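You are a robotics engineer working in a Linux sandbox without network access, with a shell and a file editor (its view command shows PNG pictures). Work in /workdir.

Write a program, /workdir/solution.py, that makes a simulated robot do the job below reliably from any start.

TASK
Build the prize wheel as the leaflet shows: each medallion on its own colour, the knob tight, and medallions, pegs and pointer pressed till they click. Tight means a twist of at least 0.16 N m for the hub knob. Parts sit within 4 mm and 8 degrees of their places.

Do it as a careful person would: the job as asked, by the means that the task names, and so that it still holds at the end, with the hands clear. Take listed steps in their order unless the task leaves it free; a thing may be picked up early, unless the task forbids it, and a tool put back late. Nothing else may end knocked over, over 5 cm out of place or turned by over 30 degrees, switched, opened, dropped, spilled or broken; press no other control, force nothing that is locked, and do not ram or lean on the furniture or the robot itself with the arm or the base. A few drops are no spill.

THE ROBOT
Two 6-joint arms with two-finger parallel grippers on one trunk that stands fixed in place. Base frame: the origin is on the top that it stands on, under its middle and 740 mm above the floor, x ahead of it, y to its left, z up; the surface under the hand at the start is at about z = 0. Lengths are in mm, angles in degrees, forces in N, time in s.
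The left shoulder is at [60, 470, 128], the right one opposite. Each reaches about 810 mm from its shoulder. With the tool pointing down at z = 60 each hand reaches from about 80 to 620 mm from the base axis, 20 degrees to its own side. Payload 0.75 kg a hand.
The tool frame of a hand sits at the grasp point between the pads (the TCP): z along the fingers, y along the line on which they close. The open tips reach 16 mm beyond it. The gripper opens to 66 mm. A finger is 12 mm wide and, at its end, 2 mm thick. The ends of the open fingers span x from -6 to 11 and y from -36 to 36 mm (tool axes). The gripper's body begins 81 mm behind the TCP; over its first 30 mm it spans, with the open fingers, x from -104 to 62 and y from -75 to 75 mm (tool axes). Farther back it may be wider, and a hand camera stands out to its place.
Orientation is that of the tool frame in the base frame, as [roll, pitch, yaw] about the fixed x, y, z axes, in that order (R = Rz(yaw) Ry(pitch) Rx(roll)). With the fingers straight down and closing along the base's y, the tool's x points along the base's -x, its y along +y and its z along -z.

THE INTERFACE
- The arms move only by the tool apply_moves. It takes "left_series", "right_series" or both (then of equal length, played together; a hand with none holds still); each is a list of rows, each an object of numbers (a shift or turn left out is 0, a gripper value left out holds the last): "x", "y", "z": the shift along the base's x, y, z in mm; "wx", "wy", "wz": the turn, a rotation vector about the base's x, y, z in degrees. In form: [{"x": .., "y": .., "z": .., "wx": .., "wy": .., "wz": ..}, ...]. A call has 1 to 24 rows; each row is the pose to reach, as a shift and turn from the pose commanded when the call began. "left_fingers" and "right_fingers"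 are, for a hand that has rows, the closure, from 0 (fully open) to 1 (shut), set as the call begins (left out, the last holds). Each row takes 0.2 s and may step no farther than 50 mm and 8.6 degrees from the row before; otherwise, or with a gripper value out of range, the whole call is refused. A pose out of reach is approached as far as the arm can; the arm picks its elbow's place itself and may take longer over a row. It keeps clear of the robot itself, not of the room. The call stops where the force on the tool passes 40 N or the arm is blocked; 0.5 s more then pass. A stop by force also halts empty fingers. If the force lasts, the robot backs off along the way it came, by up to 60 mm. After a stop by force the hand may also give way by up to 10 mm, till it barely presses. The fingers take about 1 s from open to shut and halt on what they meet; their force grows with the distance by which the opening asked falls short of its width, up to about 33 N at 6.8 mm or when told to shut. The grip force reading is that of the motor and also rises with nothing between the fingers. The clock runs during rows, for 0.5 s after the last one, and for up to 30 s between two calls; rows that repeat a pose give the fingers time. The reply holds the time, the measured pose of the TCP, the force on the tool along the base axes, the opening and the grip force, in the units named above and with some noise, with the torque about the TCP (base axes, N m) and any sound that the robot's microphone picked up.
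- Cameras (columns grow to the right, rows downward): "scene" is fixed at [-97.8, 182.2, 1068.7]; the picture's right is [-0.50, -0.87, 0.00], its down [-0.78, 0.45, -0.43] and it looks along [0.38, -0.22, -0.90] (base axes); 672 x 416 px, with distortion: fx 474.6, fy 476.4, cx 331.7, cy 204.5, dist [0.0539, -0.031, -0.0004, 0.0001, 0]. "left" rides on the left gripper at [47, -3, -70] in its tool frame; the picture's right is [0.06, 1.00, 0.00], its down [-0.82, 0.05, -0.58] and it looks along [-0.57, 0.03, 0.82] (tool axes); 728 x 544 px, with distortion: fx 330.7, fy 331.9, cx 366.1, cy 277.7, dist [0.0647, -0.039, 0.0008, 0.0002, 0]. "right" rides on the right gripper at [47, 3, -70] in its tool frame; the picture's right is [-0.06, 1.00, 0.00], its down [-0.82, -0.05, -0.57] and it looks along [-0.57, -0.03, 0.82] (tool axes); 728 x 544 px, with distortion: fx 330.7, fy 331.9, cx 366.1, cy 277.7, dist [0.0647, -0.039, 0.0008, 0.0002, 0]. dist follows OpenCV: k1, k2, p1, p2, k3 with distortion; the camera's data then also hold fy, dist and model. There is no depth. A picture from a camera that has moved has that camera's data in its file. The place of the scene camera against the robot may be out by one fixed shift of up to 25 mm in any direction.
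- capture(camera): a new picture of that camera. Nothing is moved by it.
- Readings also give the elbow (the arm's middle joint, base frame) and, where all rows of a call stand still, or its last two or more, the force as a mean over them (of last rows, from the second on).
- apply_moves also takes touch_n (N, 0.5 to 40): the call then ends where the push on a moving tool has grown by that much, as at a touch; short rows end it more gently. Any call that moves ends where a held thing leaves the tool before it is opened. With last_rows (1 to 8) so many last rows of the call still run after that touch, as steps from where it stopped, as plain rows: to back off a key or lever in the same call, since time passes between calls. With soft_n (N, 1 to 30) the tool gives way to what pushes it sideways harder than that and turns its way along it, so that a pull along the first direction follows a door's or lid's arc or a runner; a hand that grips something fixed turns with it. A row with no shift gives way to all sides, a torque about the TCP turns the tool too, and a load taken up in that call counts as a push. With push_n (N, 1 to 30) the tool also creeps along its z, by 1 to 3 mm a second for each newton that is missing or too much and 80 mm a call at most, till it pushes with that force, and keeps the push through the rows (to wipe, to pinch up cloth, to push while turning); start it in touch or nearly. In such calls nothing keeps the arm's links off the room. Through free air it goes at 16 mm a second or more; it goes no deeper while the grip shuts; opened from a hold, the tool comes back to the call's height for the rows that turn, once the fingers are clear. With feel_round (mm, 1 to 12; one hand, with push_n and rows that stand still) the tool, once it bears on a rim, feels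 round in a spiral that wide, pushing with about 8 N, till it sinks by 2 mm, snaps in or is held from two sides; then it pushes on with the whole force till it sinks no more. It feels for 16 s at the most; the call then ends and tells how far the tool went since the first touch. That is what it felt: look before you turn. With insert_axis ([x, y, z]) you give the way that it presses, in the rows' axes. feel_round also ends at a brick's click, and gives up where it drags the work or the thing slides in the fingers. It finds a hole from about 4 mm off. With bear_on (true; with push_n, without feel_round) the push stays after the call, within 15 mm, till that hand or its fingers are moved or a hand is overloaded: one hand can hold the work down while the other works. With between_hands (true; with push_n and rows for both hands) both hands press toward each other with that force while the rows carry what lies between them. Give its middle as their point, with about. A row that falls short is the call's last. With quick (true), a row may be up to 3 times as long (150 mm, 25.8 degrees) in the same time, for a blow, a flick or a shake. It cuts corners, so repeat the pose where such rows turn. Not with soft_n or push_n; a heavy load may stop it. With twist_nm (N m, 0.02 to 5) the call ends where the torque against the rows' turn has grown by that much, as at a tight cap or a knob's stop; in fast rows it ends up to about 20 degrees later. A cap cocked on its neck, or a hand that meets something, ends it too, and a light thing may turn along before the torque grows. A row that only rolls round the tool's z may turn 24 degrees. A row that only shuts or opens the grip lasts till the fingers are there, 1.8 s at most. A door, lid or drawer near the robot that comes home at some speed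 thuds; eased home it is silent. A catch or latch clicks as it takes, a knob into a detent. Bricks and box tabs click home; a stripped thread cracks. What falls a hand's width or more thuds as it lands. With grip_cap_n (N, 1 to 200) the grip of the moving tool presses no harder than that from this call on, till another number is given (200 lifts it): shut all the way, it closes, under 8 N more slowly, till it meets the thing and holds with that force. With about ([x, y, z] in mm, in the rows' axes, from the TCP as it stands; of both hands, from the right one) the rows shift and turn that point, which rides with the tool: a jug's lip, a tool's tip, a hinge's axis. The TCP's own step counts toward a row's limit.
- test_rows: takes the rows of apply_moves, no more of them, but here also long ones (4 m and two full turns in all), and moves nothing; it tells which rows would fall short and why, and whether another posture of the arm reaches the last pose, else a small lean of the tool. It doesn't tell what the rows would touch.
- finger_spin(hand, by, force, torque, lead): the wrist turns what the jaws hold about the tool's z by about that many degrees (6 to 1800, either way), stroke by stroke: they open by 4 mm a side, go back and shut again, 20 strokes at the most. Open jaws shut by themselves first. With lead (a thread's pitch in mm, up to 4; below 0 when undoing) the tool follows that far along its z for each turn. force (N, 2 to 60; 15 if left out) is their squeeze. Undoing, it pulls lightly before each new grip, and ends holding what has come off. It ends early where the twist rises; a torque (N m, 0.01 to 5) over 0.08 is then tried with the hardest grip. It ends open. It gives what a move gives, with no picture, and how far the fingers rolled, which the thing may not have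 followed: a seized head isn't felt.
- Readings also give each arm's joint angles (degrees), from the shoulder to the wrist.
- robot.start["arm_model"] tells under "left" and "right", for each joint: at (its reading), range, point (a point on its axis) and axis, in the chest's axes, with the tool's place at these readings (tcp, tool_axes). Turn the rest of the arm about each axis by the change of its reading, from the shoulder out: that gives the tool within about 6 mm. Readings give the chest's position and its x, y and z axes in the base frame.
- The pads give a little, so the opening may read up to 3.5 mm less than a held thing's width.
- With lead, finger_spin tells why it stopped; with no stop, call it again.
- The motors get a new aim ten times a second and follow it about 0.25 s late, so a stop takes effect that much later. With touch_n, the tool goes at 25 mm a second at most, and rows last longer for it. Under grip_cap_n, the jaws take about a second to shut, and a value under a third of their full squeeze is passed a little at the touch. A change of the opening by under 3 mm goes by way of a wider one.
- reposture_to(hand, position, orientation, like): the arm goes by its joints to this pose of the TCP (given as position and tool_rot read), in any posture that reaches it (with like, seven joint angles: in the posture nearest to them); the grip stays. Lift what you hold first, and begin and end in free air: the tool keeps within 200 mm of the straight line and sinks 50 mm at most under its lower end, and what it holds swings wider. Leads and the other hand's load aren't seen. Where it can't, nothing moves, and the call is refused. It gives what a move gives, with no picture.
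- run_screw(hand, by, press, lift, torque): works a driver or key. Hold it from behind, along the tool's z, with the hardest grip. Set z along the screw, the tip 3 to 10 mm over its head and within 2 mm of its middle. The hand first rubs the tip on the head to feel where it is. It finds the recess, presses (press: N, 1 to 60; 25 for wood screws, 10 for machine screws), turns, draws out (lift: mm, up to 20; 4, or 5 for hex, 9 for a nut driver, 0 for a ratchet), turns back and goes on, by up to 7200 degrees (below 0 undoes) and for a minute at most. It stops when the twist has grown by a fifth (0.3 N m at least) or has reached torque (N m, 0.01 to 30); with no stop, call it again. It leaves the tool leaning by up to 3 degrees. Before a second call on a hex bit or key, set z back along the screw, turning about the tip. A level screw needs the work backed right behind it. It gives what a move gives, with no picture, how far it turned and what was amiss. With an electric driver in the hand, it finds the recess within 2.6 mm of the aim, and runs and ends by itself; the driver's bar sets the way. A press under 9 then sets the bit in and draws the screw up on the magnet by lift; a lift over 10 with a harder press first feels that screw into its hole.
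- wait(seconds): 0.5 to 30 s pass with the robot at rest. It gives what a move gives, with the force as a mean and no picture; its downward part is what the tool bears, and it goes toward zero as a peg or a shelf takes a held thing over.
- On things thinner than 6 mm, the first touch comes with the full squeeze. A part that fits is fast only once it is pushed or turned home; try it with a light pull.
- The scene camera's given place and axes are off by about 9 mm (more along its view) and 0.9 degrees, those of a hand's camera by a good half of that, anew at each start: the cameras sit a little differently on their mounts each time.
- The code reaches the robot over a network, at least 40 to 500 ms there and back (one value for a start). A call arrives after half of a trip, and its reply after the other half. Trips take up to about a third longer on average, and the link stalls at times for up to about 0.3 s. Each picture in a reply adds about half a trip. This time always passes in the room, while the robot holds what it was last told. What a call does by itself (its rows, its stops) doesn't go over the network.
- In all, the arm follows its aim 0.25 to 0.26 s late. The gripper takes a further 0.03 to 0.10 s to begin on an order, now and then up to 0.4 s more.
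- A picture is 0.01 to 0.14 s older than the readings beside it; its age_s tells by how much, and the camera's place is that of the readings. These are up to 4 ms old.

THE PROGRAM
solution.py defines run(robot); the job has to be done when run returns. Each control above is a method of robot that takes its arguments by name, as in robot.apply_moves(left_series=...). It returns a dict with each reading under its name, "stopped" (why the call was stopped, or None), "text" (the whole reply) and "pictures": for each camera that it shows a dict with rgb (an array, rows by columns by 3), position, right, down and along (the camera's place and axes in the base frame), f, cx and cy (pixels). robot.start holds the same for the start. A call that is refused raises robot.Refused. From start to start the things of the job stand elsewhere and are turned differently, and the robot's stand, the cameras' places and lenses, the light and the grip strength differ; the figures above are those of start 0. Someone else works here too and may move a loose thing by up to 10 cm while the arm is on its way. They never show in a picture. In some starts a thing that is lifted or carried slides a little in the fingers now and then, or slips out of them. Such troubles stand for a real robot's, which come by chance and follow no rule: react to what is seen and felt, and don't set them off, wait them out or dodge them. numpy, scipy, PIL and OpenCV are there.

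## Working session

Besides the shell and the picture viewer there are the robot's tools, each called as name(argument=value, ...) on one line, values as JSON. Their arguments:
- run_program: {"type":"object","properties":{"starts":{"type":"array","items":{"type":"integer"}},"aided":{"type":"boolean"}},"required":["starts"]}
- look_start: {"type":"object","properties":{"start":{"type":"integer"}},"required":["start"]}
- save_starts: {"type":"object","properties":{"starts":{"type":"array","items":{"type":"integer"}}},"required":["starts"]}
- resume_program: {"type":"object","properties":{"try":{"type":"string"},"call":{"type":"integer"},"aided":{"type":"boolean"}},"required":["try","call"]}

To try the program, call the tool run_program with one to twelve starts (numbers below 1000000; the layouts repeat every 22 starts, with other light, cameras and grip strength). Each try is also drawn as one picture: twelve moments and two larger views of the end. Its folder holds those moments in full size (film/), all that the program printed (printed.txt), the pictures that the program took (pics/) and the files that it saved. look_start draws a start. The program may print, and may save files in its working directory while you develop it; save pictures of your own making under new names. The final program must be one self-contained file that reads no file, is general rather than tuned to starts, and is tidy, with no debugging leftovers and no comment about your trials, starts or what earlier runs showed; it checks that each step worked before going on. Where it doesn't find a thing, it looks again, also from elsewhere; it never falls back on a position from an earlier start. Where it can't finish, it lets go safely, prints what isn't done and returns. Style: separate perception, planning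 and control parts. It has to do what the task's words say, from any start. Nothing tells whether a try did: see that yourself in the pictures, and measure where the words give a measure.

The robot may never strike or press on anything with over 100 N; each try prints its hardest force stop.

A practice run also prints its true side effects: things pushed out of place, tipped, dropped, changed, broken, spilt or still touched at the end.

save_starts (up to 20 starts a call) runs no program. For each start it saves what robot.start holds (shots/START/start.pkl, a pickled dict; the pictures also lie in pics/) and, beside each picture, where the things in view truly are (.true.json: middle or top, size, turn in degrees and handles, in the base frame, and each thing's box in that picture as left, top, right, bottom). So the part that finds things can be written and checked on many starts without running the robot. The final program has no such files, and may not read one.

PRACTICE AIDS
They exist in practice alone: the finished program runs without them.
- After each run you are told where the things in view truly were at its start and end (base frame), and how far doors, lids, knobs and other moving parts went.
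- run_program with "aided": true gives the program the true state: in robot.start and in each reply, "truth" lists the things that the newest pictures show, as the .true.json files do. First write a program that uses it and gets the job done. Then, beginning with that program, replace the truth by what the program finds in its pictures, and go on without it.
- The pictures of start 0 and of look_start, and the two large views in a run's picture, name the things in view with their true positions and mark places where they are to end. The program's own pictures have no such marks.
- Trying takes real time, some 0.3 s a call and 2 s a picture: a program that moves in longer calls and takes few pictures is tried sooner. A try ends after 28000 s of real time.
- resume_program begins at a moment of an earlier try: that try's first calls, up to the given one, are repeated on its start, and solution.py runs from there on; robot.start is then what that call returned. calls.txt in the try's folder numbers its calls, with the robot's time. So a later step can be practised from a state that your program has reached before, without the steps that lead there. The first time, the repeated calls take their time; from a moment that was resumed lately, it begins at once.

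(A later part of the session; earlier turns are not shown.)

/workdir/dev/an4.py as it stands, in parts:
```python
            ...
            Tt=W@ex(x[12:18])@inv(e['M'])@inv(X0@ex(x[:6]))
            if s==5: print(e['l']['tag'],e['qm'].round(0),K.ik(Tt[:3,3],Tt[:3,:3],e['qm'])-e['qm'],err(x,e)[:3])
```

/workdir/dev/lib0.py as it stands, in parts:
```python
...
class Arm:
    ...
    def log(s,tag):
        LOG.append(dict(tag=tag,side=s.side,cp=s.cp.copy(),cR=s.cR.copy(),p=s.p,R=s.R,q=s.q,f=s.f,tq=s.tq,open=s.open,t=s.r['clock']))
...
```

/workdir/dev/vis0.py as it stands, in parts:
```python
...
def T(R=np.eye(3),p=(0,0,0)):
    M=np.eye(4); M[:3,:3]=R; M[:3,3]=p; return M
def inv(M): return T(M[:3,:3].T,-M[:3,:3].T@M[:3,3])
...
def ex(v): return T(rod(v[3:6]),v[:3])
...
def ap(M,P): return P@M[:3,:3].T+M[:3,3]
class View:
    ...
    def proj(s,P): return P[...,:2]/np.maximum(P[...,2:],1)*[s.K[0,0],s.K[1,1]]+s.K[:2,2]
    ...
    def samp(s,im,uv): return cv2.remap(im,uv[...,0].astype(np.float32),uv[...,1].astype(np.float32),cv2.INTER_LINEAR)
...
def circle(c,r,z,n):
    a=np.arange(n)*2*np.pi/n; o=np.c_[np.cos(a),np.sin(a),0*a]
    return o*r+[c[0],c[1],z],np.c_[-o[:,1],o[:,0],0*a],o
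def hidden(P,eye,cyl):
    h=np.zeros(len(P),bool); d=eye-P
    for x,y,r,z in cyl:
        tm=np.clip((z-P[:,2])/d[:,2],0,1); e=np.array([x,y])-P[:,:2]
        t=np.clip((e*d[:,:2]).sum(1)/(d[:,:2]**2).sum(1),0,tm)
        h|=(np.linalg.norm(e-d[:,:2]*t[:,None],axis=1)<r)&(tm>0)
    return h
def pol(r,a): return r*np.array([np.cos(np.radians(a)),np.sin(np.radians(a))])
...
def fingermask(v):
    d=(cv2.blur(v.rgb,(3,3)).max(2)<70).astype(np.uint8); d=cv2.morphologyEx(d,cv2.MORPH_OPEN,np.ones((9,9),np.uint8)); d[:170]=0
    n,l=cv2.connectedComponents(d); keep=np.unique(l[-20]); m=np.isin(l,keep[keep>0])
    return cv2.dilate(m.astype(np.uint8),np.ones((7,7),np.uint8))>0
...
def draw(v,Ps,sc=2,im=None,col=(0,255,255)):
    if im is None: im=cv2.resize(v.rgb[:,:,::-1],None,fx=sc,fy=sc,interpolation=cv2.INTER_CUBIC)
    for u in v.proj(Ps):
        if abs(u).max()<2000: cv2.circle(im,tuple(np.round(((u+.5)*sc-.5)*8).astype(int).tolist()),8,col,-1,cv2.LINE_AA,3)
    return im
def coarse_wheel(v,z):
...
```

View /workdir/out/a.png

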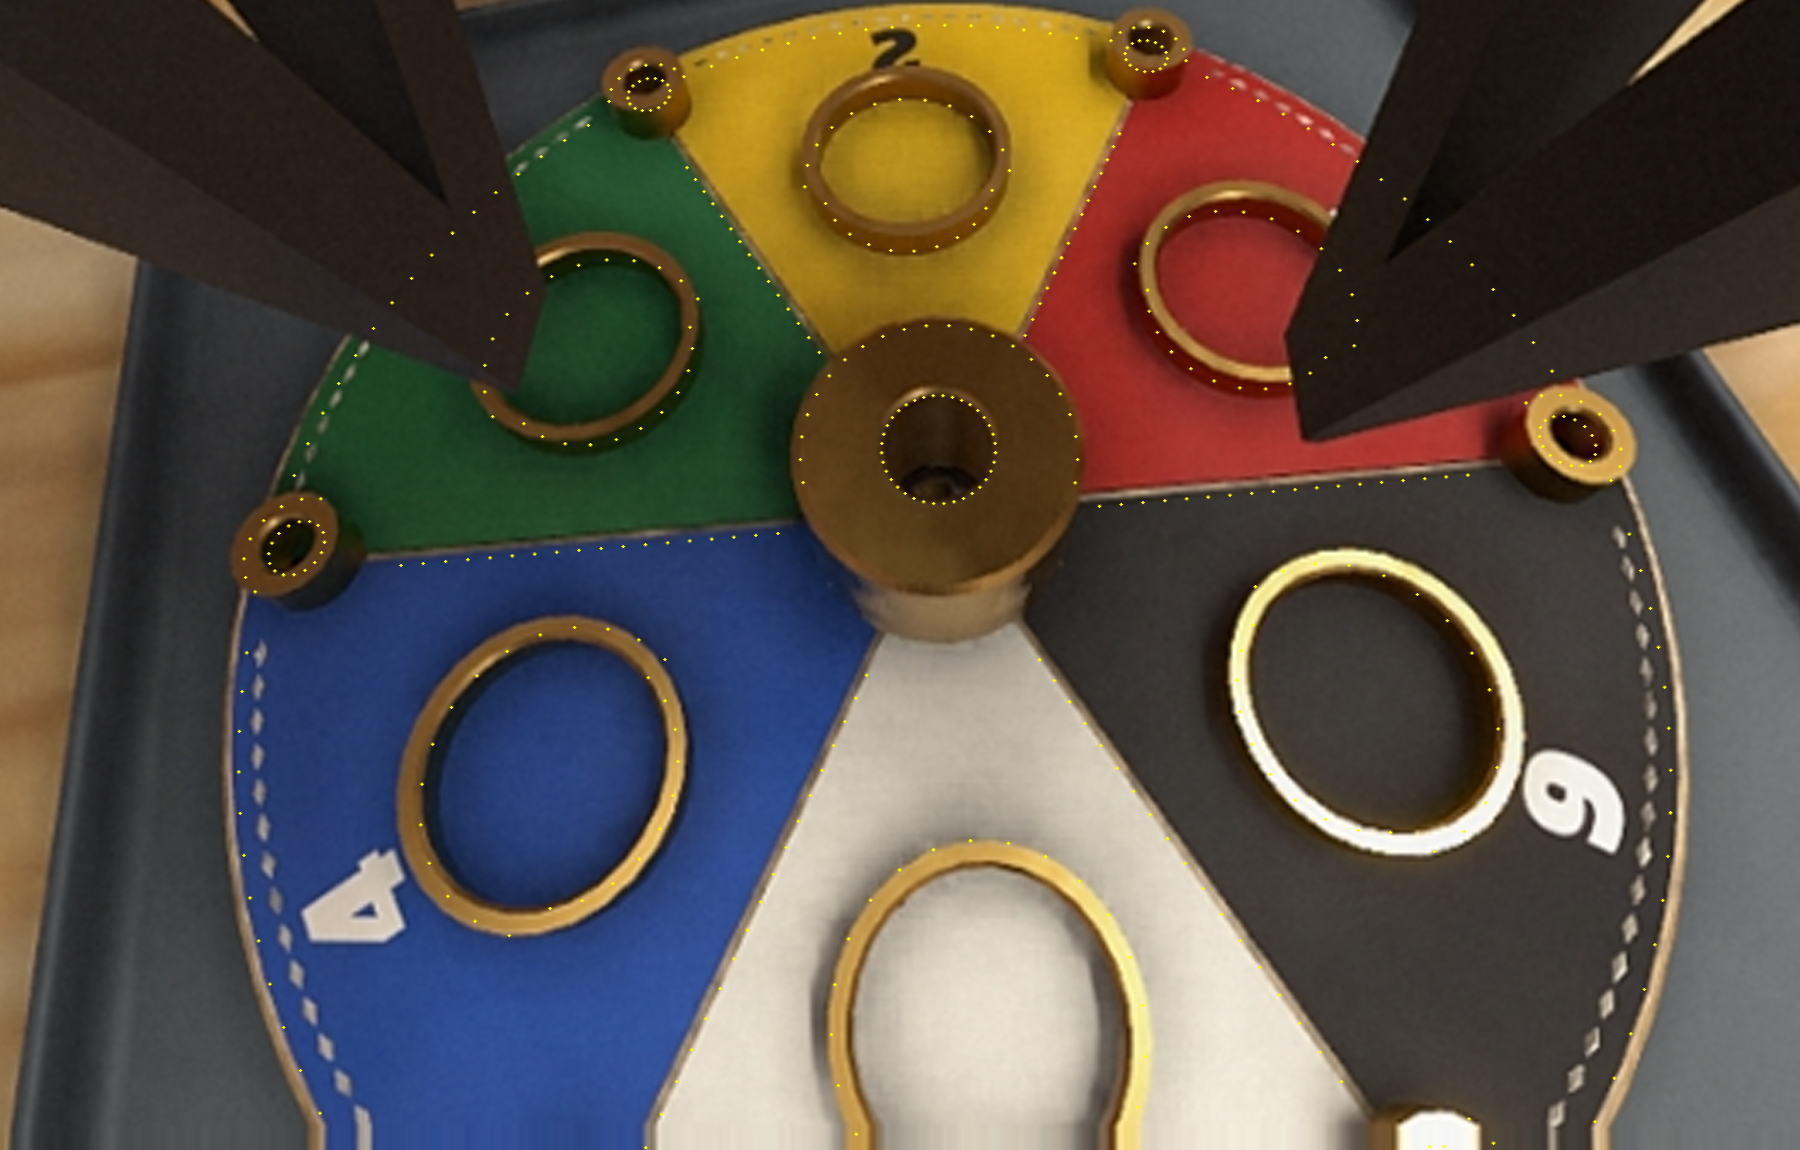

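```bash
cd /workdir; cat >> dev/vis0.py <<'E'

def tone(c):
    l=np.log(c.astype(np.float32)+10); return np.stack([l[...,0]-l[...,1],l[...,2]-l[...,1],.45*l.mean(-1)],-1)
def paint_edges(v,P,Tn,Out,ref,reach,ok):
    "Out: 3d direction leaving the paint. ref: rgb per sample"
    uv=v.proj(P); t=v.proj(P+.1*Tn)-uv; t/=np.linalg.norm(t,axis=1)[:,None]+1e-9; n=t[:,::-1]*[1,-1]
    n*=np.sign(((v.proj(P+.1*Out)-uv)*n).sum(1)+1e-9)[:,None]
    W=int(max(3,reach*1.6)); N=int(reach*2)
    k=np.arange(-N-W,N+W+1)*.5
    G=uv[:,None]+n[:,None]*k[None,:,None]
    pr=sum(v.samp(v.rgb,G+t[:,None]*d).astype(np.float32) for d in (-1,0,1))/3
    good=v.samp(ok.astype(np.uint8)*255,G).min(1)>254
    if reach>2.5:
        d=np.minimum(np.linalg.norm(tone(pr)-tone(ref)[:,None],axis=2)/.3,1)
    else:
        d=np.linalg.norm(pr-pr[:,:3].mean(1,keepdims=True),axis=2)/40
    c=np.cumsum(np.c_[np.zeros(len(d)),d],1); j=np.arange(W,W+2*N+1)
    g=((c[:,j+W+1]-c[:,j+1])-(c[:,j]-c[:,j-W]))/W; k=k[j]
    pk=(g[:,1:-1]>=g[:,2:])&(g[:,1:-1]>g[:,:-2])
    sc=pk*np.minimum(g[:,1:-1],1)*np.exp(-.7*(k[1:-1]/reach)**2)
    i=sc.argmax(1)+1; r=np.arange(len(i)); a,b,c=g[r,i-1],g[r,i],g[r,i+1]
    d=k[i]+.25*(a-c)/np.minimum(a-2*b+c,-1e-6)*(sc.max(1)>0)
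    w=np.clip((b-.15)/.4,0,1)*good*(sc.max(1)>0)*(P[:,2]>20)
    return uv+n*d[:,None],n,w
G1=dict(gap=.4,rim=91,rr=55,ri=13.9,ro=16.6,rh=5,sr=82,si=3.5,so=6.5,sh=9,hr=16,hh=24)
def wheel(g,eye,fine=True):
    L=[]; f=8
    def add(p,t,o,v,i): L.append((p,t,o+0*p,v&np.ones(len(p),bool),np.full(len(p),i)))
    for k in range(6):
        d=np.r_[pol(1,30+60*k),0]; o=np.r_[pol(1,120+60*k),0]
        for sg in (1,-1): add(np.linspace(22,72,14)[:,None]*d+[0,0,f]-sg*o*g['gap'],np.tile(d,(14,1)),sg*o,True,0)
    p,t,o=circle((0,0),g['rim'],f,120); add(p,t,o,np.abs(np.arange(120)*3%60-30)>5,1)
    if fine:
        for k in range(6):
            p,t,o=circle(pol(g['rr'],60*k),g['ro'],f+g['rh'],28); add(p,t,-o,((eye-p)*o).sum(1)<0,2)
            p,t,o=circle(pol(g['rr'],60*k),g['ri'],f+g['rh'],28); add(p,t,o,((eye-p)*o).sum(1)>0,3)
            p,t,o=circle(pol(g['sr'],30+60*k),g['so'],f+g['sh'],20); add(p,t,-o,((eye-p)*o).sum(1)<0,4)
            p,t,o=circle(pol(g['sr'],30+60*k),g['si'],f+g['sh'],12); add(p,t,-o,True,5)
        p,t,o=circle((0,0),g['hr'],f+g['hh'],36); add(p,t,-o,((eye-p)*o).sum(1)<0,6)
    P,Tn,O,V,ID=[np.concatenate(x) for x in zip(*L)]
    V&=~hidden(P,eye,[(0,0,18,f+21)]+[(*pol(82,30+60*k),8.5,f+6) for k in range(6)])
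    return P,Tn,O,V,ID
def fitw(v,M,g,reaches):
    for reach in reaches:
        P,Tn,O,V,ID=wheel(g,inv(M)[:3,3],reach<2.6)
        refs=[]
        for k in range(6):
            Q=np.array([np.r_[pol(r,60*k+a),8] for r,a in [(28,0),(33,12),(33,-12),(50,0),(55,0),(60,0),(55,6),(55,-6),(72,17),(72,-17),(80,14),(80,-14)]]); uv=v.proj(ap(M,Q))[None]
            o=v.samp(v.ok.astype(np.uint8),uv)[0]>0; refs.append(np.median(v.samp(v.rgb,uv)[0][o],0) if o.any() else np.zeros(3))
        Q=P-O; ref=np.array(refs)[np.round(np.degrees(np.arctan2(Q[:,1],Q[:,0]))/60).astype(int)%6]
        uv,n,w=paint_edges(v,ap(M,P),Tn@M[:3,:3].T,O@M[:3,:3].T,ref,reach,v.ok); w=w*V
        for _ in range(4):
            f=lambda x:((v.proj(ap(M@ex(x),P))-uv)*n).sum(1)
            r=f(np.zeros(6)); Jm=np.array([(f(np.eye(6)[i]*.01)-r)/.01 for i in range(6)]).T
            ww=w/(1+(r/(.4*reach))**2)**2
            M=M@ex(-np.linalg.solve(Jm.T@(Jm*ww[:,None])+np.eye(6)*.01*reach**2,Jm.T@(ww*r)))
    return M,(uv,n,w,r,V,ID)
E
cat > dev/an3.py <<'E'
import sys; sys.path.insert(0,'dev')
from vis0 import *
S=[]
for s in (0,5,14):
    D=pickle.load(open(f'runs/004_start{s}/log.pkl','rb'))
    for i,l in enumerate(D['log']):
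        if 'pic' in l and l['side']=='left':
            v=View(l.pop('pic')); M=inv(v.T)@coarse_wheel(v,12); v.ok&=~fingermask(v); v.g=None
            M,o=fitw(v,M,G1,[14,10,8,5,4,3])
            S.append(dict(s=s,i=i,l=l,v=v,M=M))
    del D
g=dict(G1); keys=[k for k in g if k!='rim']
for reach in (2.5,2.5,2.5,2,2,2):
    H=np.eye(len(keys))*1e-3; b=np.zeros(len(keys))
    for e in S:
        v=e['v']
        M,(uv,n,w,r,V,ID)=fitw(v,e['M'],g,[reach]); e['M']=M; eye=inv(M)[:3,3]
        f=lambda x,gg:((v.proj(ap(M@ex(x),wheel(gg,eye)[0]))-uv)*n).sum(1)
        r=f(np.zeros(6),g); ww=w/(1+(r/(.4*reach))**2)**2; e['q']=(ww.sum(),w.sum())
        if e['l']['tag']!='pic': continue
        A=np.array([(f(np.eye(6)[i]*.01,g)-r)/.01 for i in range(6)]).T
        B=np.array([(f(np.zeros(6),{**g,k:g[k]+.01})-r)/.01 for k in keys]).T
        sw=np.sqrt(ww)[:,None]; A*=sw; B*=sw; Pj=lambda X:X-A@np.linalg.lstsq(A,X,rcond=None)[0]
        B=Pj(B); H+=B.T@B; b+=B.T@(r*sw[:,0])
    d=-np.linalg.solve(H,b)*1.5
    for k,x in zip(keys,d): g[k]+=x
    print({k:round(float(x),2) for k,x in g.items()})
pickle.dump([dict(s=e['s'],i=e['i'],l=e['l'],T=e['v'].T,M=e['M'],q=e['q']) for e in S],open('out/wposes.pkl','wb'))
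print(np.percentile([e['q'][0]/e['q'][1] for e in S],[0,5,25,50,75,100]))
E
export OMP_NUM_THREADS=1 OPENBLAS_NUM_THREADS=1; time python3 dev/an3.py;  python3 dev/an4.py
```

```text
{'gap': 0.29, 'rim': 91.0, 'rr': 55.26, 'ri': 13.97, 'ro': 16.52, 'rh': 5.53, 'sr': 82.26, 'si': 3.54, 'so': 6.48, 'sh': 8.7, 'hr': 16.11, 'hh': 23.84}
{'gap': 0.25, 'rim': 91.0, 'rr': 55.53, 'ri': 14.11, 'ro': 16.44, 'rh': 5.97, 'sr': 82.73, 'si': 3.55, 'so': 6.46, 'sh': 8.09, 'hr': 16.28, 'hh': 23.58}
{'gap': 0.25, 'rim': 91.0, 'rr': 55.65, 'ri': 14.19, 'ro': 16.42, 'rh': 6.19, 'sr': 82.87, 'si': 3.55, 'so': 6.49, 'sh': 8.01, 'hr': 16.35, 'hh': 23.47}
{'gap': 0.3, 'rim': 91.0, 'rr': 55.67, 'ri': 14.31, 'ro': 16.39, 'rh': 6.33, 'sr': 82.91, 'si': 3.57, 'so': 6.52, 'sh': 8.13, 'hr': 16.33, 'hh': 23.51}
{'gap': 0.36, 'rim': 91.0, 'rr': 55.65, 'ri': 14.34, 'ro': 16.38, 'rh': 6.32, 'sr': 82.92, 'si': 3.57, 'so': 6.52, 'sh': 8.17, 'hr': 16.32, 'hh': 23.5}
{'gap': 0.4, 'rim': 91.0, 'rr': 55.63, 'ri': 14.35, 'ro': 16.38, 'rh': 6.28, 'sr': 82.91, 'si': 3.57, 'so': 6.52, 'sh': 8.17, 'hr': 16.31, 'hh': 23.47}
[0.42 0.46 0.52 0.67 0.69 0.74]
0 mount [ 3.86  4.89 -3.16 -0.05 -2.15  3.04] joints [ 1.95 -0.51  0.7  -3.18 -1.75  6.16] [ 0.33  0.25  0.17 -0.    0.   -0.31]
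 rms [3.57 2.39 2.32 0.7  1.18 0.41]
5 mount [-15.77   1.7    0.16  -0.03  11.35 -16.71] joints [  1.02   0.07  -0.79  -2.1    1.17 -16.08] [-0.04 -0.06  0.16 -0.   -0.    0.05]
 rms [5.08 6.22 2.13 1.53 1.43 0.66]
pic [  7.  16.  79.   6. 115.  -8.] [  3.09  -6.36   3.42  -3.57  -1.79 -14.09] [ 16.35 -16.21  -6.56]
pic [  0.  -1.  99.   6. 100. -34.] [  1.11   0.64  -1.33  -2.23   1.53 -16.11] [-1.09  1.32 -0.23]
pic [  6.  -7. 105.   3.  95. -49.] [  1.01   0.62  -1.33  -2.11   1.56 -16.16] [-0.56  1.42 -0.43]
pic [ 26. -16. 126. -17.  70. -29.] [  0.17  -1.94   0.84  -1.51  -0.38 -16.71] [ 3.84 -2.62  0.13]
pic [ 37.  -4. 109. -20.  97. -42.] [  0.71   0.6   -1.34  -1.74   1.5  -16.53] [-0.54  1.23 -0.13]
pic [ 48. -14. 113. -12.  86. 104.] [  0.67   0.64  -1.33  -1.78   1.47 -16.55] [-0.61 -1.53  0.18]
pic [ 29. -15. 127. -11.  70.  30.] [  0.7    0.59  -1.13  -1.76   1.4  -16.72] [-0.72  0.05  0.89]
pic [  9.  -1. 115.   5.  84.  43.] [  0.98   0.3   -0.85  -2.11   1.22 -16.17] [-0.45  0.04  0.66]
pic [  9.   8.  93.  11. 104.  50.] [  3.91  -3.73   1.89  -3.97  -1.26 -14.14] [14.01 -2.68 -0.33]
pic [ -3.  -4.  98.  13. 106.  20.] [  5.36  -1.71  -1.49  -4.15   1.6  -10.82] [  8.83 -14.26  -5.32]
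pic [ 22. -30. 126. -12.  77. -59.] [  2.23  -2.13   1.05  -2.87   0.38 -14.52] [-0.91 -6.27 -0.13]
pic [  6.   8. 103.  13.  91.  57.] [  0.79   0.26  -0.84  -2.04   1.11 -16.38] [-1.4   0.24  0.36]
pic [ 46. -13. 116. -12.  87.  88.] [  0.75   0.52  -1.18  -1.81   1.41 -16.57] [-0.51 -0.96  0.14]
pic [  5.  -3. 104.   2.  94. -72.] [  1.06   0.38  -1.04  -2.12   1.33 -16.03] [-0.17  0.9   0.1 ]
pic [ 22.  -7. 104. -10.  99. -21.] [  3.01  -4.45   3.22  -2.96  -1.31 -13.3 ] [  6.79 -11.73   1.2 ]
pic [ 13.   3. 109.   2.  81. -35.] [  0.79   0.58  -1.09  -1.99   1.32 -16.41] [-0.17  1.55  1.18]
pic [ 33.  -9. 111. -15.  94. -30.] [  3.13  -3.13   2.33  -3.01  -0.65 -13.06] [  1.22 -10.1    0.73]
pic [ 28.  -6. 112. -10.  85.  -0.] [  0.57   0.64  -1.3   -1.72   1.45 -16.78] [-1.16  1.19  0.5 ]
pic [ -3. -11. 105.   5.  94. -94.] [  0.95   0.4   -1.12  -2.13   1.46 -16.18] [ 0.65  0.54 -0.27]
pic [ 7.  4. 99.  6. 99. 34.] [  1.78  -3.36   1.73  -2.65  -0.9  -15.38] [ 8.92  0.62 -1.85]
pic [ 16.  -6. 115.  -5.  82. -78.] [  0.81   0.48  -1.03  -1.87   1.36 -16.38] [0.17 0.7  0.76]
pic [  2. -18. 113.  13.  88.  29.] [  1.73  -4.95   3.26  -2.59  -1.79 -15.8 ] [12.84  2.    0.97]
pic [ 26.   1. 105. -11.  92. -58.] [  0.83   0.68  -1.3   -1.91   1.48 -16.4 ] [-0.27  1.72  0.44]
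pic [11. -6. 98. 11. 97. 76.] [  0.49  -0.28  -0.43  -1.8    0.91 -16.74] [-1.02  1.45 -0.29]
pic [ 39.  -1. 113. -22.  90. -32.] [  2.59  -1.02   0.4   -2.81   0.84 -13.84] [-1.33 -5.   -2.07]
pic [ 13. -32. 136.   2.  63.  -7.] [  0.97   0.37  -0.91  -2.1    1.34 -16.23] [0.09 0.16 0.6 ]
pic [ 18.   9.  88. -12. 111. -52.] [  4.18  -5.63   3.26  -3.5   -0.69 -11.78] [  0.17 -22.1   -6.92]
pic [ 13.   3. 102.   1.  98.  11.] [  0.76   0.47  -1.03  -1.98   1.3  -16.39] [-1.13  0.95  0.49]
fing [ 15. -13. 120.  -0.  74.  -5.] [  1.92  -2.2    1.34  -2.93  -0.66 -14.77] [ 3.94 -3.17 -0.03]
fing [ 15. -13. 120.  -0.  74.  -5.] [  0.88   0.14  -0.73  -2.04   1.09 -16.29] [0.14 0.43 0.62]
fing [ 15. -13. 120.  -0.  74.  -5.] [  0.82   0.63  -1.17  -2.     1.47 -16.38] [-0.75  0.94  0.74]
fing [ 15. -13. 120.  -0.  74.  -5.] [  0.93   0.31  -0.89  -2.07   1.27 -16.24] [-0.09  0.39  0.66]
fing [ 15. -13. 120.  -0.  74.  -5.] [  2.43  -2.82   1.93  -3.34  -1.11 -14.04] [ 4.96 -4.66 -0.02]
back0 [ 15.  -9. 128.   0.  61.  -5.] [  1.1   -1.45   0.88  -2.28  -0.68 -16.02] [ 2.33 -0.95  0.51]
back0 [ 14.  -9. 128.   0.  61.  -6.] [  1.01  -1.37   0.83  -2.17  -0.66 -16.07] [ 2.19 -0.8   0.65]
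back0 [ 15.  -9. 128.   0.  61.  -5.] [  0.79   0.48  -0.92  -1.93   1.27 -16.52] [0.02 0.58 1.33]
back1 [ 15.  -9. 128.   0.  61.  -5.] [  1.04  -1.33   0.83  -2.23  -0.7  -16.03] [ 2.12 -0.7   0.86]
back1 [ 15.  -9. 128.   0.  61.  -6.] [  0.87   0.53  -0.97  -1.99   1.31 -16.34] [-0.14  0.44  1.35]
back1 [ 15.  -8. 128.   0.  62.  -6.] [  0.65  -1.15   0.58  -1.83  -0.4  -16.52] [ 2.1  -0.    0.65]
back2 [ 15.  -9. 130.  -0.  61.  -5.] [  0.65  -1.11   0.53  -1.82  -0.3  -16.6 ] [ 2.17 -0.15  0.75]
back2 [ 15.  -9. 127.  -0.  62.  -6.] [  1.15  -1.54   1.02  -2.4   -0.84 -15.84] [ 2.52 -0.91  0.61]
back2 [ 15.  -9. 130.  -0.  61.  -6.] [  0.65  -0.98   0.43  -1.78  -0.22 -16.62] [ 1.92 -0.19  0.88]
back3 [ 15.  -9. 129.   3.  61.  -6.] [  0.55  -1.15   0.58  -1.6   -0.41 -16.79] [ 2.01 -0.06  0.62]
back3 [ 15.  -9. 129.  -3.  61.  -5.] [  0.8    0.5   -0.92  -1.98   1.2  -16.49] [-0.12  0.64  1.48]
back3 [ 15.  -9. 129.   3.  61.  -5.] [  0.82   0.52  -0.93  -1.86   1.25 -16.43] [-0.23  0.31  1.44]
back4 [ 15.  -9. 129.  -0.  64.  -5.] [  0.8    0.43  -0.84  -1.96   1.26 -16.41] [0.36 0.4  1.44]
back4 [ 15.  -9. 129.   0.  59.  -5.] [  0.8    0.54  -0.97  -2.02   1.23 -16.39] [-0.16  0.91  1.52]
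back4 [ 15.  -9. 129.   0.  65.  -5.] [  0.6   -1.17   0.51  -1.77  -0.25 -16.59] [ 2.19 -0.06  0.6 ]
back5 [ 15.  -9. 129.  -0.  61.  -2.] [  0.81   0.48  -0.89  -1.92   1.2  -16.35] [-0.12  0.44  1.47]
back5 [ 15.  -9. 129.  -0.  61.  -9.] [  0.58  -1.23   0.59  -1.7   -0.41 -16.68] [ 2.08 -0.22  0.32]
back5 [ 15.  -9. 128.  -0.  62.  -2.] [  1.19  -1.35   0.85  -2.4   -0.66 -15.74] [ 2.31 -0.8   0.84]
14 mount [-7.53 -0.63 -6.4  -0.09  2.19 -2.97] joints [ 3.26  0.02 -0.35 -6.81 -0.28 -1.55] [-0.03  0.03  0.16 -0.   -0.   -0.35]
 rms [5.48 5.06 3.57 1.48 1.51 0.58]
real	1m3.488s
user	1m3.688s
sys	0m0.776s
```

```bash
cd /workdir; cat > dev/an5.py <<'E'
import sys; sys.path.insert(0,'dev')
from vis0 import *
S=pickle.load(open('out/wposes.pkl','rb'))
g={'gap': 0.4, 'rim': 91.0, 'rr': 55.63, 'ri': 14.35, 'ro': 16.38, 'rh': 6.28, 'sr': 82.91, 'si': 3.57, 'so': 6.52, 'sh': 8.17, 'hr': 16.31, 'hh': 23.47}
D=pickle.load(open('runs/004_start5/log.pkl','rb')); ims=[]
for j in (0,1,26,3):
    e=[e for e in S if e['s']==5][j]
    v=View(D['log'][e['i']]['pic']); M=e['M']
    P,_,_,V,_=wheel(g,inv(M)[:3,3]); c=(v.proj(M[:3,3])*2.5)
    ims.append(cv2.getRectSubPix(draw(v,ap(M,P[V]),2.5),(700,700),tuple(map(float,c))))
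cv2.imwrite('out/a.png',np.vstack([np.hstack(ims[:2]),np.hstack(ims[2:])]))
E
python3 dev/an5.py
```

```text
(no output)
```

View /workdir/out/a.png

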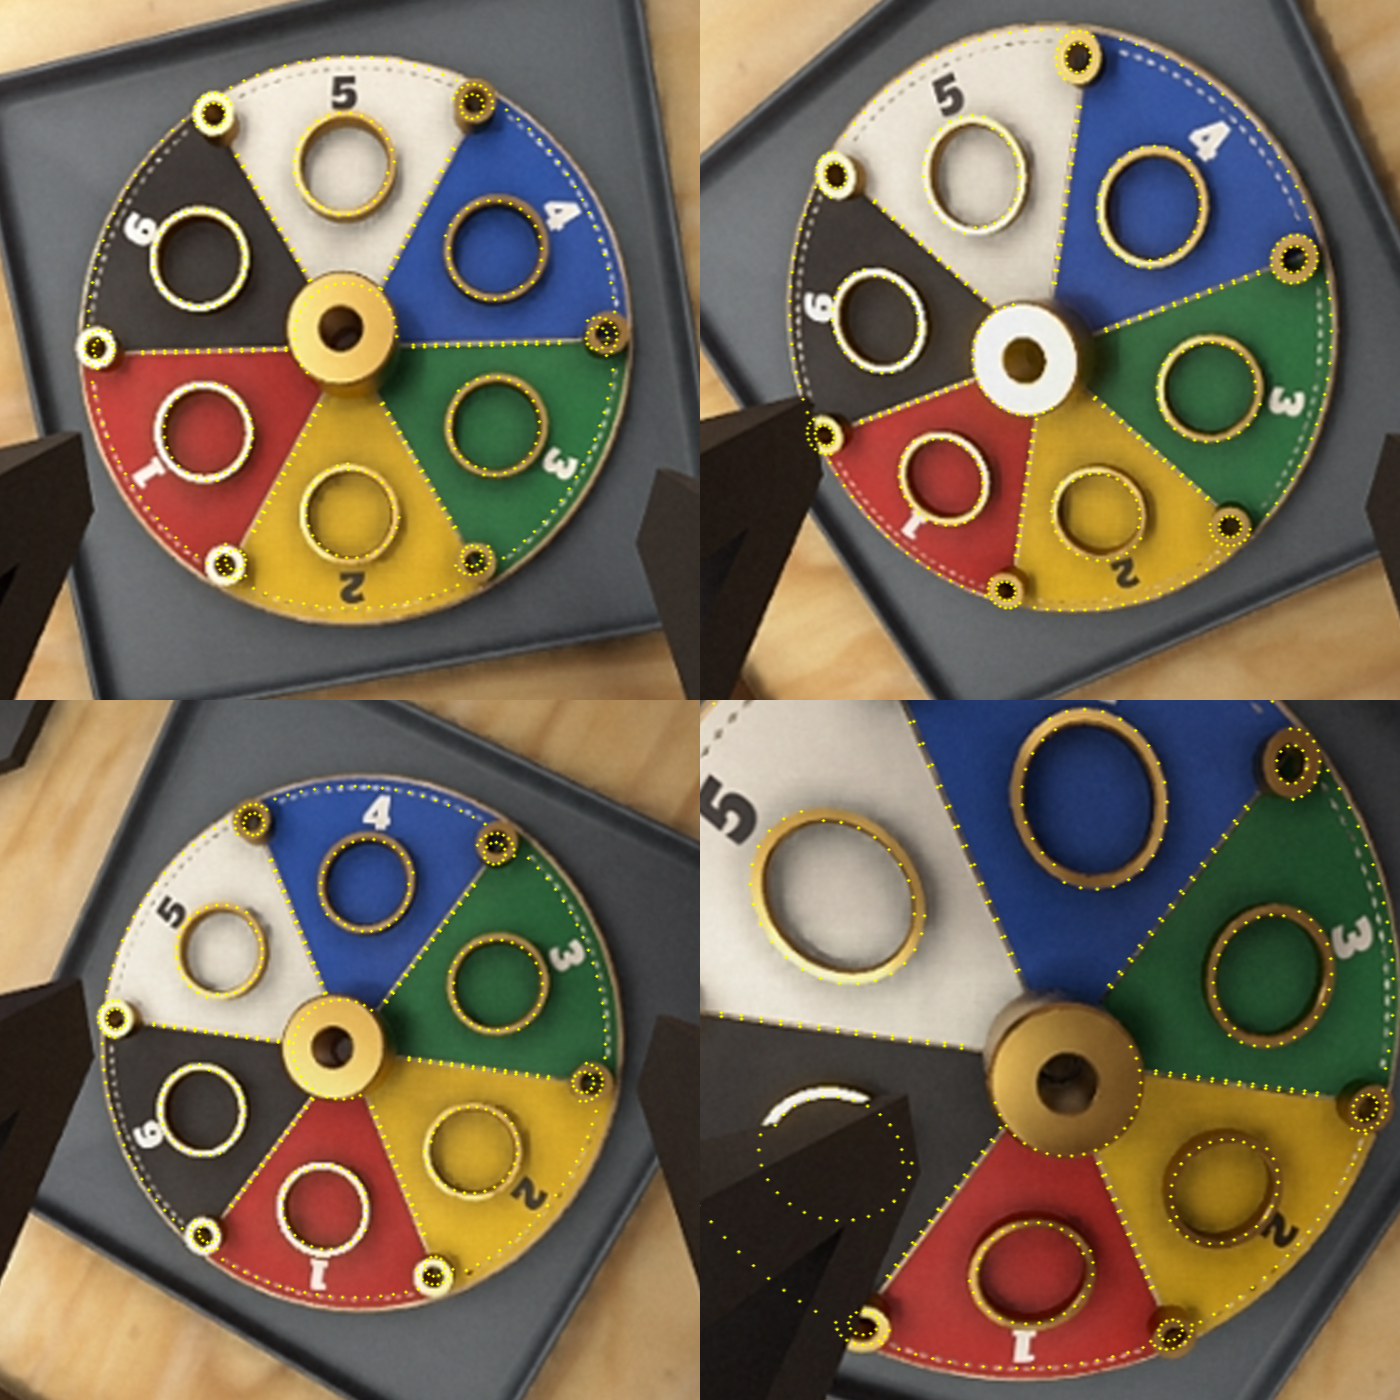

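```bash
cd /workdir; mkdir -p src; cat > src/a_geometry.py <<'E'
import itertools
from dataclasses import dataclass, field

import cv2
import numpy as np
from scipy.ndimage import gaussian_filter1d, maximum_filter
from scipy.spatial.transform import Rotation

# =============================================================================================
# Geometry. Lengths are in mm, angles in degrees, poses are 4 x 4 matrices.
# =============================================================================================

UP = np.array([0.0, 0.0, 1.0])


def rot(vector):
    return cv2.Rodrigues(np.radians(np.array(vector, float)))[0]


def rotvec(matrix):
    return Rotation.from_matrix(matrix[:3, :3]).as_rotvec(degrees=True)


def pose(position=(0, 0, 0), axes=None):
    result = np.eye(4)
    result[:3, 3] = position
    if axes is not None:
        result[:3, :3] = axes
    return result


def nudge(vector):
    """The pose made of a shift (first three numbers) and a rotation vector (last three)."""
    return pose(vector[:3], rot(vector[3:]))


def inverse(frame):
    return pose(-frame[:3, :3].T @ frame[:3, 3], frame[:3, :3].T)


def carry(frame, points):
    return np.asarray(points, float) @ frame[:3, :3].T + frame[:3, 3]


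def shifted(frame, shift):
    return pose(frame[:3, 3] + shift, frame[:3, :3])


def turned(frame, turn, about):
    """The frame after a turn (rotation vector) about a point, both in the parent's axes."""
    return pose(about, rot(turn)) @ pose(-np.asarray(about, float)) @ frame


def gap(goal, frame):
    """Shift and turn, in the parent's axes, that lead from the frame to the goal."""
    return np.r_[goal[:3, 3] - frame[:3, 3], rotvec(goal[:3, :3] @ frame[:3, :3].T)]


def length(vectors):
    return np.linalg.norm(vectors, axis=-1)


def unit(vectors):
    return vectors / (length(vectors)[..., None] + 1e-12)


def polar(radius, angle, z=0.0):
    return np.array([radius * np.cos(np.radians(angle)), radius * np.sin(np.radians(angle)), z])


def heading(vector):
    return np.degrees(np.arctan2(vector[1], vector[0]))


def wrap(angle, period=360):
    return (angle + period / 2) % period - period / 2


def swing(source, target):
    """The shortest turn that takes one direction to another."""
    axis = np.cross(source, target)
    return unit(axis) * np.degrees(np.arctan2(length(axis), np.dot(source, target)))


def level(position, yaw=0.0):
    return pose(position, rot([0, 0, yaw]))


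def spokes(count):
    angles = np.arange(count) * 2 * np.pi / count
    return np.c_[np.cos(angles), np.sin(angles), np.zeros(count)]


def lathe(*profile, at=(0, 0, 0)):
    """Corner points of a convex solid of revolution, given as (radius, height) pairs."""
    return np.vstack([spokes(32) * radius + UP * z for radius, z in profile]) + at
E
cat > dev/vis1.py <<'E'
import sys,pickle; sys.path[:0]=['dev','src']
from a_geometry import *
np.set_printoptions(suppress=True,precision=2,linewidth=200)
def tone(rgb):
    logs = np.log(np.asarray(rgb, np.float32) + 10)
    return np.stack([logs[..., 0] - logs[..., 1], logs[..., 2] - logs[..., 1], 0.45 * logs.mean(-1)], -1)
class View:
    def __init__(self, picture):
        self.focal = np.array([picture['f'], picture.get('fy', picture['f'])])
        self.centre = np.array([picture['cx'], picture['cy']])
        matrix = np.array([[self.focal[0], 0, self.centre[0]], [0, self.focal[1], self.centre[1]], [0, 0, 1]])
        rows, columns = picture['rgb'].shape[:2]
        u, v = cv2.initUndistortRectifyMap(matrix, np.array(picture.get('dist', np.zeros(5))), None, matrix, (columns, rows), cv2.CV_32FC1)
        self.rgb = cv2.remap(picture['rgb'], u, v, cv2.INTER_CUBIC, borderMode=cv2.BORDER_REPLICATE)
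        self.clear = ((u > 1) & (v > 1) & (u < columns - 2) & (v < rows - 2)).astype(np.uint8)
        axes = np.array([picture['right'], picture['down'], picture['along']]).T
        self.pose = pose(picture['position'], Rotation.from_matrix(axes).as_matrix())
    def project(self, points):
        local = carry(inverse(self.pose), points)
        return local[..., :2] / np.maximum(local[..., 2:], 1) * self.focal + self.centre
    def rays(self, pixels):
        flat = (np.asarray(pixels, float) - self.centre) / self.focal
        return np.concatenate([flat, np.ones_like(flat[..., :1])], -1) @ self.pose[:3, :3].T
    @property
    def eye(self): return self.pose[:3,3]
    def ground(self,px,z):
        r=self.rays(px); return self.eye+r*((z-self.eye[2])/r[...,2:])
def sample(image, pixels):
    pixels = np.clip(pixels, -9, 9999).astype(np.float32)
    return cv2.remap(image, pixels[..., 0], pixels[..., 1], cv2.INTER_LINEAR)
def step(profiles, inner, outer):
    """mean after minus mean before each place of each profile; window sizes per profile."""
    total = np.cumsum(profiles, 1)
    places = np.arange(profiles.shape[1])[None]; rows = np.arange(len(profiles))[:, None]
    def mean(a, b):
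        a, b = np.clip(a, 0, profiles.shape[1] - 2), np.clip(b, 1, profiles.shape[1] - 1)
        d=np.maximum(b - a,1)
        return (total[rows, b] - total[rows, a]) / (d if profiles.ndim==2 else d[...,None])
    return mean(places, places + np.reshape(outer, (-1, 1))) - mean(places - 1 - np.reshape(inner, (-1, 1)), places - 1)
def evidence(view, P, along, out, width, paint, reach):
    uv = view.project(P); t = unit(view.project(P + .1 * along) - uv); n = t[:, ::-1] * [1, -1]
    scale = ((view.project(P + .1 * out) - uv) * n).sum(1) * 10
    n *= np.where(scale < 0, -1, 1)[:, None]
    wide = np.clip(np.abs(scale) * width * 2, 3, 16).astype(int)
    k = np.arange(-2 * reach - 17, 2 * reach + 18) / 2
    G = uv[:, None] + n[:, None] * k[None, :, None]
    pr = sum(sample(view.rgb, G + t[:, None] * d).astype(np.float32) for d in (-1, 0, 1)) / 3
    good = cv2.erode((sample(view.clear * 255, G) > 254).astype(np.uint8), np.ones((1, 9), np.uint8))
    sharp = length(step(pr, 2, 2))
    foreign = np.minimum(length(tone(pr) - tone(paint)[:, None]) / .3, 1)
    g = np.maximum(step(foreign, wide, wide), 0) ** 2 * (sharp / (maximum_filter(sharp, (1, 7)) + 10)) ** 2
    return uv, n, k[17:-17], (g * good)[:, 17:-17]
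def anneal(Jm, k, g, x0, prior, spreads):
    x = np.zeros(len(x0))
    for spread in spreads:
        for _ in range(4):
            now = Jm @ x
            like = g * np.exp(-.5 * ((k[None] - now[:, None]) / spread) ** 2)
            mass = like.sum(1); aim = (like @ k) / (mass + 1e-9); w = mass / (mass + .3) / (1+spread) ** 2
            x = np.linalg.solve(Jm.T @ (Jm * w[:, None]) + np.diag(prior), Jm.T @ (w * aim) - prior * x0)
    return x, mass / (mass + .3), aim
def hidden(P,eye,cyl):
    h=np.zeros(len(P),bool); d=eye-P
    for x,y,r,z in cyl:
        tm=np.clip((z-P[:,2])/d[:,2],0,1); e=np.array([x,y])-P[:,:2]
        t=np.clip((e*d[:,:2]).sum(1)/(d[:,:2]**2).sum(1),0,tm)
        h|=(np.linalg.norm(e-d[:,:2]*t[:,None],axis=1)<r)&(tm>0)
    return h
G={'gap': 0.4, 'rim': 91.0, 'rr': 55.63, 'ri': 14.35, 'ro': 16.38, 'rh': 6.28, 'sr': 82.91, 'si': 3.57, 'so': 6.52, 'sh': 8.17, 'hr': 16.31, 'hh': 23.47}
def wheel(g,eye):
    L=[]; f=8
    def add(p,t,o,v,w): L.append((p,t+0*p,o+0*p,v&np.ones(len(p),bool),np.full(len(p),w)))
    def circ(c,r,n): o=spokes(n); return c+o*r,np.cross(UP,o),o
    for k in range(6):
        d=polar(1,30+60*k); o=polar(1,120+60*k)
        for sg in (1,-1): add(np.linspace(22,72,14)[:,None]*d+[0,0,f]-sg*o*g['gap'],d,sg*o,True,4)
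    p,t,o=circ(UP*f,g['rim'],120); add(p,t,o,np.abs(np.arange(120)*3%60-30)>5,6)
    for k in range(6):
        p,t,o=circ(polar(g['rr'],60*k,f+g['rh']),g['ro'],28); add(p,t,-o,((eye-p)*o).sum(1)<0,2)
        p,t,o=circ(polar(g['rr'],60*k,f+g['rh']),g['ri'],28); add(p,t,o,((eye-p)*o).sum(1)>0,2)
        p,t,o=circ(polar(g['sr'],30+60*k,f+g['sh']),g['si'],12); add(p,t,o,True,2.01)
    p,t,o=circ(UP*(f+g['hh']),g['hr'],36); add(p,t,-o,((eye-p)*o).sum(1)<0,4)
    P,Tn,O,V,W=[np.concatenate(x) for x in zip(*L)]
    V&=~hidden(P,eye,[(0,0,18,f+21)]+[(*polar(82,30+60*k)[:2],8.5,f+6) for k in range(6)])
    return P,Tn,O,V,W
def fitw(v,M,g,reaches):
    for reach in reaches:
        eye=carry(inverse(M),v.eye); P,Tn,O,V,W=wheel(g,eye)
        refs=[]
        for k in range(6):
            Q=np.array([polar(r,60*k+a,8) for r,a in [(28,0),(33,12),(33,-12),(50,0),(55,0),(60,0),(55,6),(55,-6),(72,17),(72,-17),(80,14),(80,-14)]]); uv=v.project(carry(M,Q))[None]
            o=sample(v.clear,uv)[0]>0; refs.append(np.median(sample(v.rgb,uv)[0][o],0) if o.any() else np.zeros(3))
        Q=P-O; Q=eye+(Q-eye)*((8-eye[2])/(Q[:,2:]-eye[2])); ref=np.array(refs)[np.round(np.degrees(np.arctan2(Q[:,1],Q[:,0]))/60).astype(int)%6]
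        h=W==2.01; ref[h]=sample(v.rgb,v.project(carry(M,P[h]-O[h]*2))[None])[0]
        R=M[:3,:3].T
        uv,n,k,e=evidence(v,carry(M,P),Tn@R,O@R,W,ref,reach); e*=(V&(~h|(reach<4)))[:,None]
        Jm=np.array([((v.project(carry(M@nudge(d),P))-uv)*n).sum(1)/.01 for d in np.eye(6)*.01]).T
        x,w,aim=anneal(Jm,k,e,np.zeros(6),np.full(6,.01),np.array([.6,.4,.28])*reach)
        M=M@nudge(x)
    return M,(uv+n*aim[:,None],n,w)
def draw(v,Ps,sc=2,im=None,col=(0,255,255),rad=1):
    if im is None: im=cv2.resize(v.rgb[:,:,::-1],None,fx=sc,fy=sc,interpolation=cv2.INTER_CUBIC)
    for u in v.project(Ps):
        if abs(u).max()<2000: cv2.circle(im,tuple(np.round(((u+.5)*sc-.5)*8).astype(int).tolist()),int(8*rad),col,-1,cv2.LINE_AA,3)
    return im
E
cat > dev/an3.py <<'E'
import sys; sys.path.insert(0,'dev')
import vis0
from vis1 import *
S=[]
for s in (0,5,14):
    D=pickle.load(open(f'runs/004_start{s}/log.pkl','rb'))
    for i,l in enumerate(D['log']):
        if 'pic' in l and l['side']=='left':
            v0=vis0.View(l['pic']); v=View(l.pop('pic')); M=vis0.coarse_wheel(v0,12); v.clear&=~vis0.fingermask(v0)
            M,o=fitw(v,M,G,[14,8,4])
            S.append(dict(s=s,i=i,l=l,v=v,W=M))
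    del D
g=dict(G); keys=[k for k in g if k!='rim']
for reach in (3,3,3,3):
    H=np.eye(len(keys))*1e-3; b=np.zeros(len(keys))
    for e in S:
        v=e['v']
        M,(uv,n,ww)=fitw(v,e['W'],g,[reach]); e['W']=M; eye=carry(inverse(M),v.eye)
        f=lambda x,gg:((v.project(carry(M@nudge(x),wheel(gg,eye)[0]))-uv)*n).sum(1)
        r=f(np.zeros(6),g); e['q']=(ww.sum(),np.sqrt((ww*r*r).sum()/ww.sum()))
        if e['l']['tag']!='pic': continue
        A=np.array([(f(np.eye(6)[i]*.01,g)-r)/.01 for i in range(6)]).T
        B=np.array([(f(np.zeros(6),{**g,k:g[k]+.01})-r)/.01 for k in keys]).T
        sw=np.sqrt(ww)[:,None]; A*=sw; B*=sw; Pj=lambda X:X-A@np.linalg.lstsq(A,X,rcond=None)[0]
        B=Pj(B); H+=B.T@B; b+=B.T@(r*sw[:,0])
    d=-np.linalg.solve(H,b)*1.5
    for k,x in zip(keys,d): g[k]+=x
    print({k:round(float(x),2) for k,x in g.items()})
pickle.dump([dict(s=e['s'],i=e['i'],l=e['l'],T=e['v'].pose,M=inverse(e['v'].pose)@e['W'],q=e['q']) for e in S],open('out/wposes.pkl','wb'))
print(np.percentile([e['q'] for e in S],[0,5,25,50,75,100],axis=0).T)
E
sed -i "s/if s==5: print/if s==5 and e['l']['tag']=='pic': print/" dev/an4.py
export OMP_NUM_THREADS=1 OPENBLAS_NUM_THREADS=1; time python3 dev/an3.py;  python3 dev/an4.py
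```

```text
{'gap': 0.48, 'rim': 91.0, 'rr': 55.55, 'ri': 13.99, 'ro': 16.58, 'rh': 6.5, 'sr': 82.86, 'si': 3.28, 'so': 6.52, 'sh': 7.95, 'hr': 16.51, 'hh': 23.52}
{'gap': 0.51, 'rim': 91.0, 'rr': 55.53, 'ri': 13.88, 'ro': 16.61, 'rh': 6.51, 'sr': 82.84, 'si': 3.2, 'so': 6.52, 'sh': 7.9, 'hr': 16.62, 'hh': 23.44}
{'gap': 0.52, 'rim': 91.0, 'rr': 55.52, 'ri': 13.84, 'ro': 16.63, 'rh': 6.49, 'sr': 82.82, 'si': 3.16, 'so': 6.52, 'sh': 7.86, 'hr': 16.69, 'hh': 23.32}
{'gap': 0.53, 'rim': 91.0, 'rr': 55.52, 'ri': 13.82, 'ro': 16.64, 'rh': 6.48, 'sr': 82.81, 'si': 3.14, 'so': 6.52, 'sh': 7.84, 'hr': 16.73, 'hh': 23.23}
[[145.01 153.08 193.28 221.07 251.46 284.74]
 [  0.21   0.22   0.23   0.25   0.29   0.41]]
0 mount [ 0.38  4.21 -1.3  -0.06  0.72 -1.16] joints [ 2.31 -0.33  0.23 -3.3  -1.52  0.72] [ 2.33  0.48  0.15 -0.    0.   -0.98]
 rms [0.7  1.08 0.57 0.23 0.22 0.16]
5 mount [-17.03   2.49  -0.34  -0.1   12.34 -18.1 ] joints [  0.98   0.19  -0.62  -2.1    0.94 -18.26] [ 0.01  0.09  0.13 -0.    0.   -0.34]
 rms [0.78 2.62 0.38 0.68 0.23 0.32]
pic [  7.  16.  79.   6. 115.  -8.] [  0.96   0.31  -0.95  -2.18   1.14 -18.37] [-0.04  0.43 -1.  ]
pic [  0.  -1.  99.   6. 100. -34.] [  0.82   0.25  -0.66  -2.08   0.95 -18.55] [ 0.44  0.69 -0.01]
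pic [  6.  -7. 105.   3.  95. -49.] [  0.93   0.26  -0.74  -2.11   1.04 -18.35] [ 0.19  0.31 -0.34]
pic [ 26. -16. 126. -17.  70. -29.] [  1.     0.4   -0.66  -2.12   0.96 -18.15] [-0.31  0.04  0.74]
pic [ 37.  -4. 109. -20.  97. -42.] [  1.16  -0.11  -0.37  -2.06   0.86 -17.86] [-0.25 -1.23 -0.24]
pic [ 48. -14. 113. -12.  86. 104.] [  0.84   0.43  -0.88  -1.91   1.13 -18.52] [-0.14 -0.55 -0.06]
pic [ 29. -15. 127. -11.  70.  30.] [  0.82   0.6   -0.92  -1.93   1.15 -18.55] [-0.76  0.02  0.44]
pic [  9.  -1. 115.   5.  84.  43.] [  1.18   0.1   -0.49  -2.26   0.79 -18.01] [ 0.25 -0.28  0.33]
pic [  9.   8.  93.  11. 104.  50.] [  1.04   0.22  -0.8   -2.17   1.05 -18.32] [-0.03 -0.21 -0.69]
pic [ -3.  -4.  98.  13. 106.  20.] [  0.65  -0.17  -0.26  -2.02   0.74 -18.7 ] [1.   1.26 0.09]
pic [ 22. -30. 126. -12.  77. -59.] [  0.85   0.16  -0.58  -2.01   1.02 -18.36] [ 0.3  -0.52  0.18]
pic [  6.   8. 103.  13.  91.  57.] [  0.92   0.18  -0.6   -2.1    0.87 -18.42] [-0.37  0.1  -0.03]
pic [ 46. -13. 116. -12.  87.  88.] [  0.81   0.31  -0.77  -1.91   1.09 -18.61] [-0.17 -0.04 -0.07]
pic [  5.  -3. 104.   2.  94. -72.] [  0.99   0.15  -0.59  -2.13   0.9  -18.2 ] [ 0.04 -0.   -0.02]
pic [ 22.  -7. 104. -10.  99. -21.] [  4.6   -3.04   2.6   -3.81  -0.6  -13.58] [  1.26 -13.67   0.08]
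pic [ 13.   3. 109.   2.  81. -35.] [  1.07   0.65  -0.99  -2.2    1.2  -18.17] [-0.78  0.91  0.55]
pic [ 33.  -9. 111. -15.  94. -30.] [  1.53  -0.09  -0.22  -2.28   0.78 -17.44] [-0.91 -1.82  0.1 ]
pic [ 28.  -6. 112. -10.  85.  -0.] [  0.72   0.47  -0.96  -1.87   1.17 -18.63] [-0.53  0.75 -0.15]
pic [ -3. -11. 105.   5.  94. -94.] [  0.84   0.16  -0.64  -2.08   1.01 -18.35] [ 0.51 -0.42 -0.25]
pic [ 7.  4. 99.  6. 99. 34.] [  1.08   0.08  -0.58  -2.18   0.86 -18.16] [ 0.18 -0.2  -0.25]
pic [ 16.  -6. 115.  -5.  82. -78.] [  0.97   0.11  -0.47  -2.07   0.81 -18.22] [-0.14 -0.22  0.43]
pic [  2. -18. 113.  13.  88.  29.] [  1.15  -0.98   0.39  -2.22   0.21 -18.19] [3.09 0.37 0.46]
pic [ 26.   1. 105. -11.  92. -58.] [  1.06   0.29  -0.67  -2.14   0.96 -18.14] [-0.37  0.33  0.11]
pic [11. -6. 98. 11. 97. 76.] [  1.18   0.    -0.56  -2.19   0.91 -18.16] [ 0.96  0.08 -0.4 ]
pic [ 39.  -1. 113. -22.  90. -32.] [  1.17   0.29  -0.64  -2.1    1.02 -17.89] [-0.84 -0.35 -0.17]
pic [ 13. -32. 136.   2.  63.  -7.] [  1.02   0.45  -0.78  -2.14   1.11 -18.22] [-0.23  0.09  0.26]
pic [ 18.   9.  88. -12. 111. -52.] [  0.9    0.61  -1.12  -2.08   1.26 -18.42] [-0.13  1.23 -0.56]
pic [ 13.   3. 102.   1.  98.  11.] [  1.01   0.09  -0.46  -2.16   0.77 -18.21] [0.11 0.06 0.39]
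14 mount [-5.06 -0.63 -7.38 -0.22  0.95 -1.24] joints [ 3.54  0.24 -0.25 -7.08 -0.46 -0.24] [-0.04  0.05  0.16 -0.   -0.   -1.49]
 rms [0.85 0.84 0.86 0.26 0.32 0.17]
real	0m57.177s
user	0m58.568s
sys	0m0.544s
```

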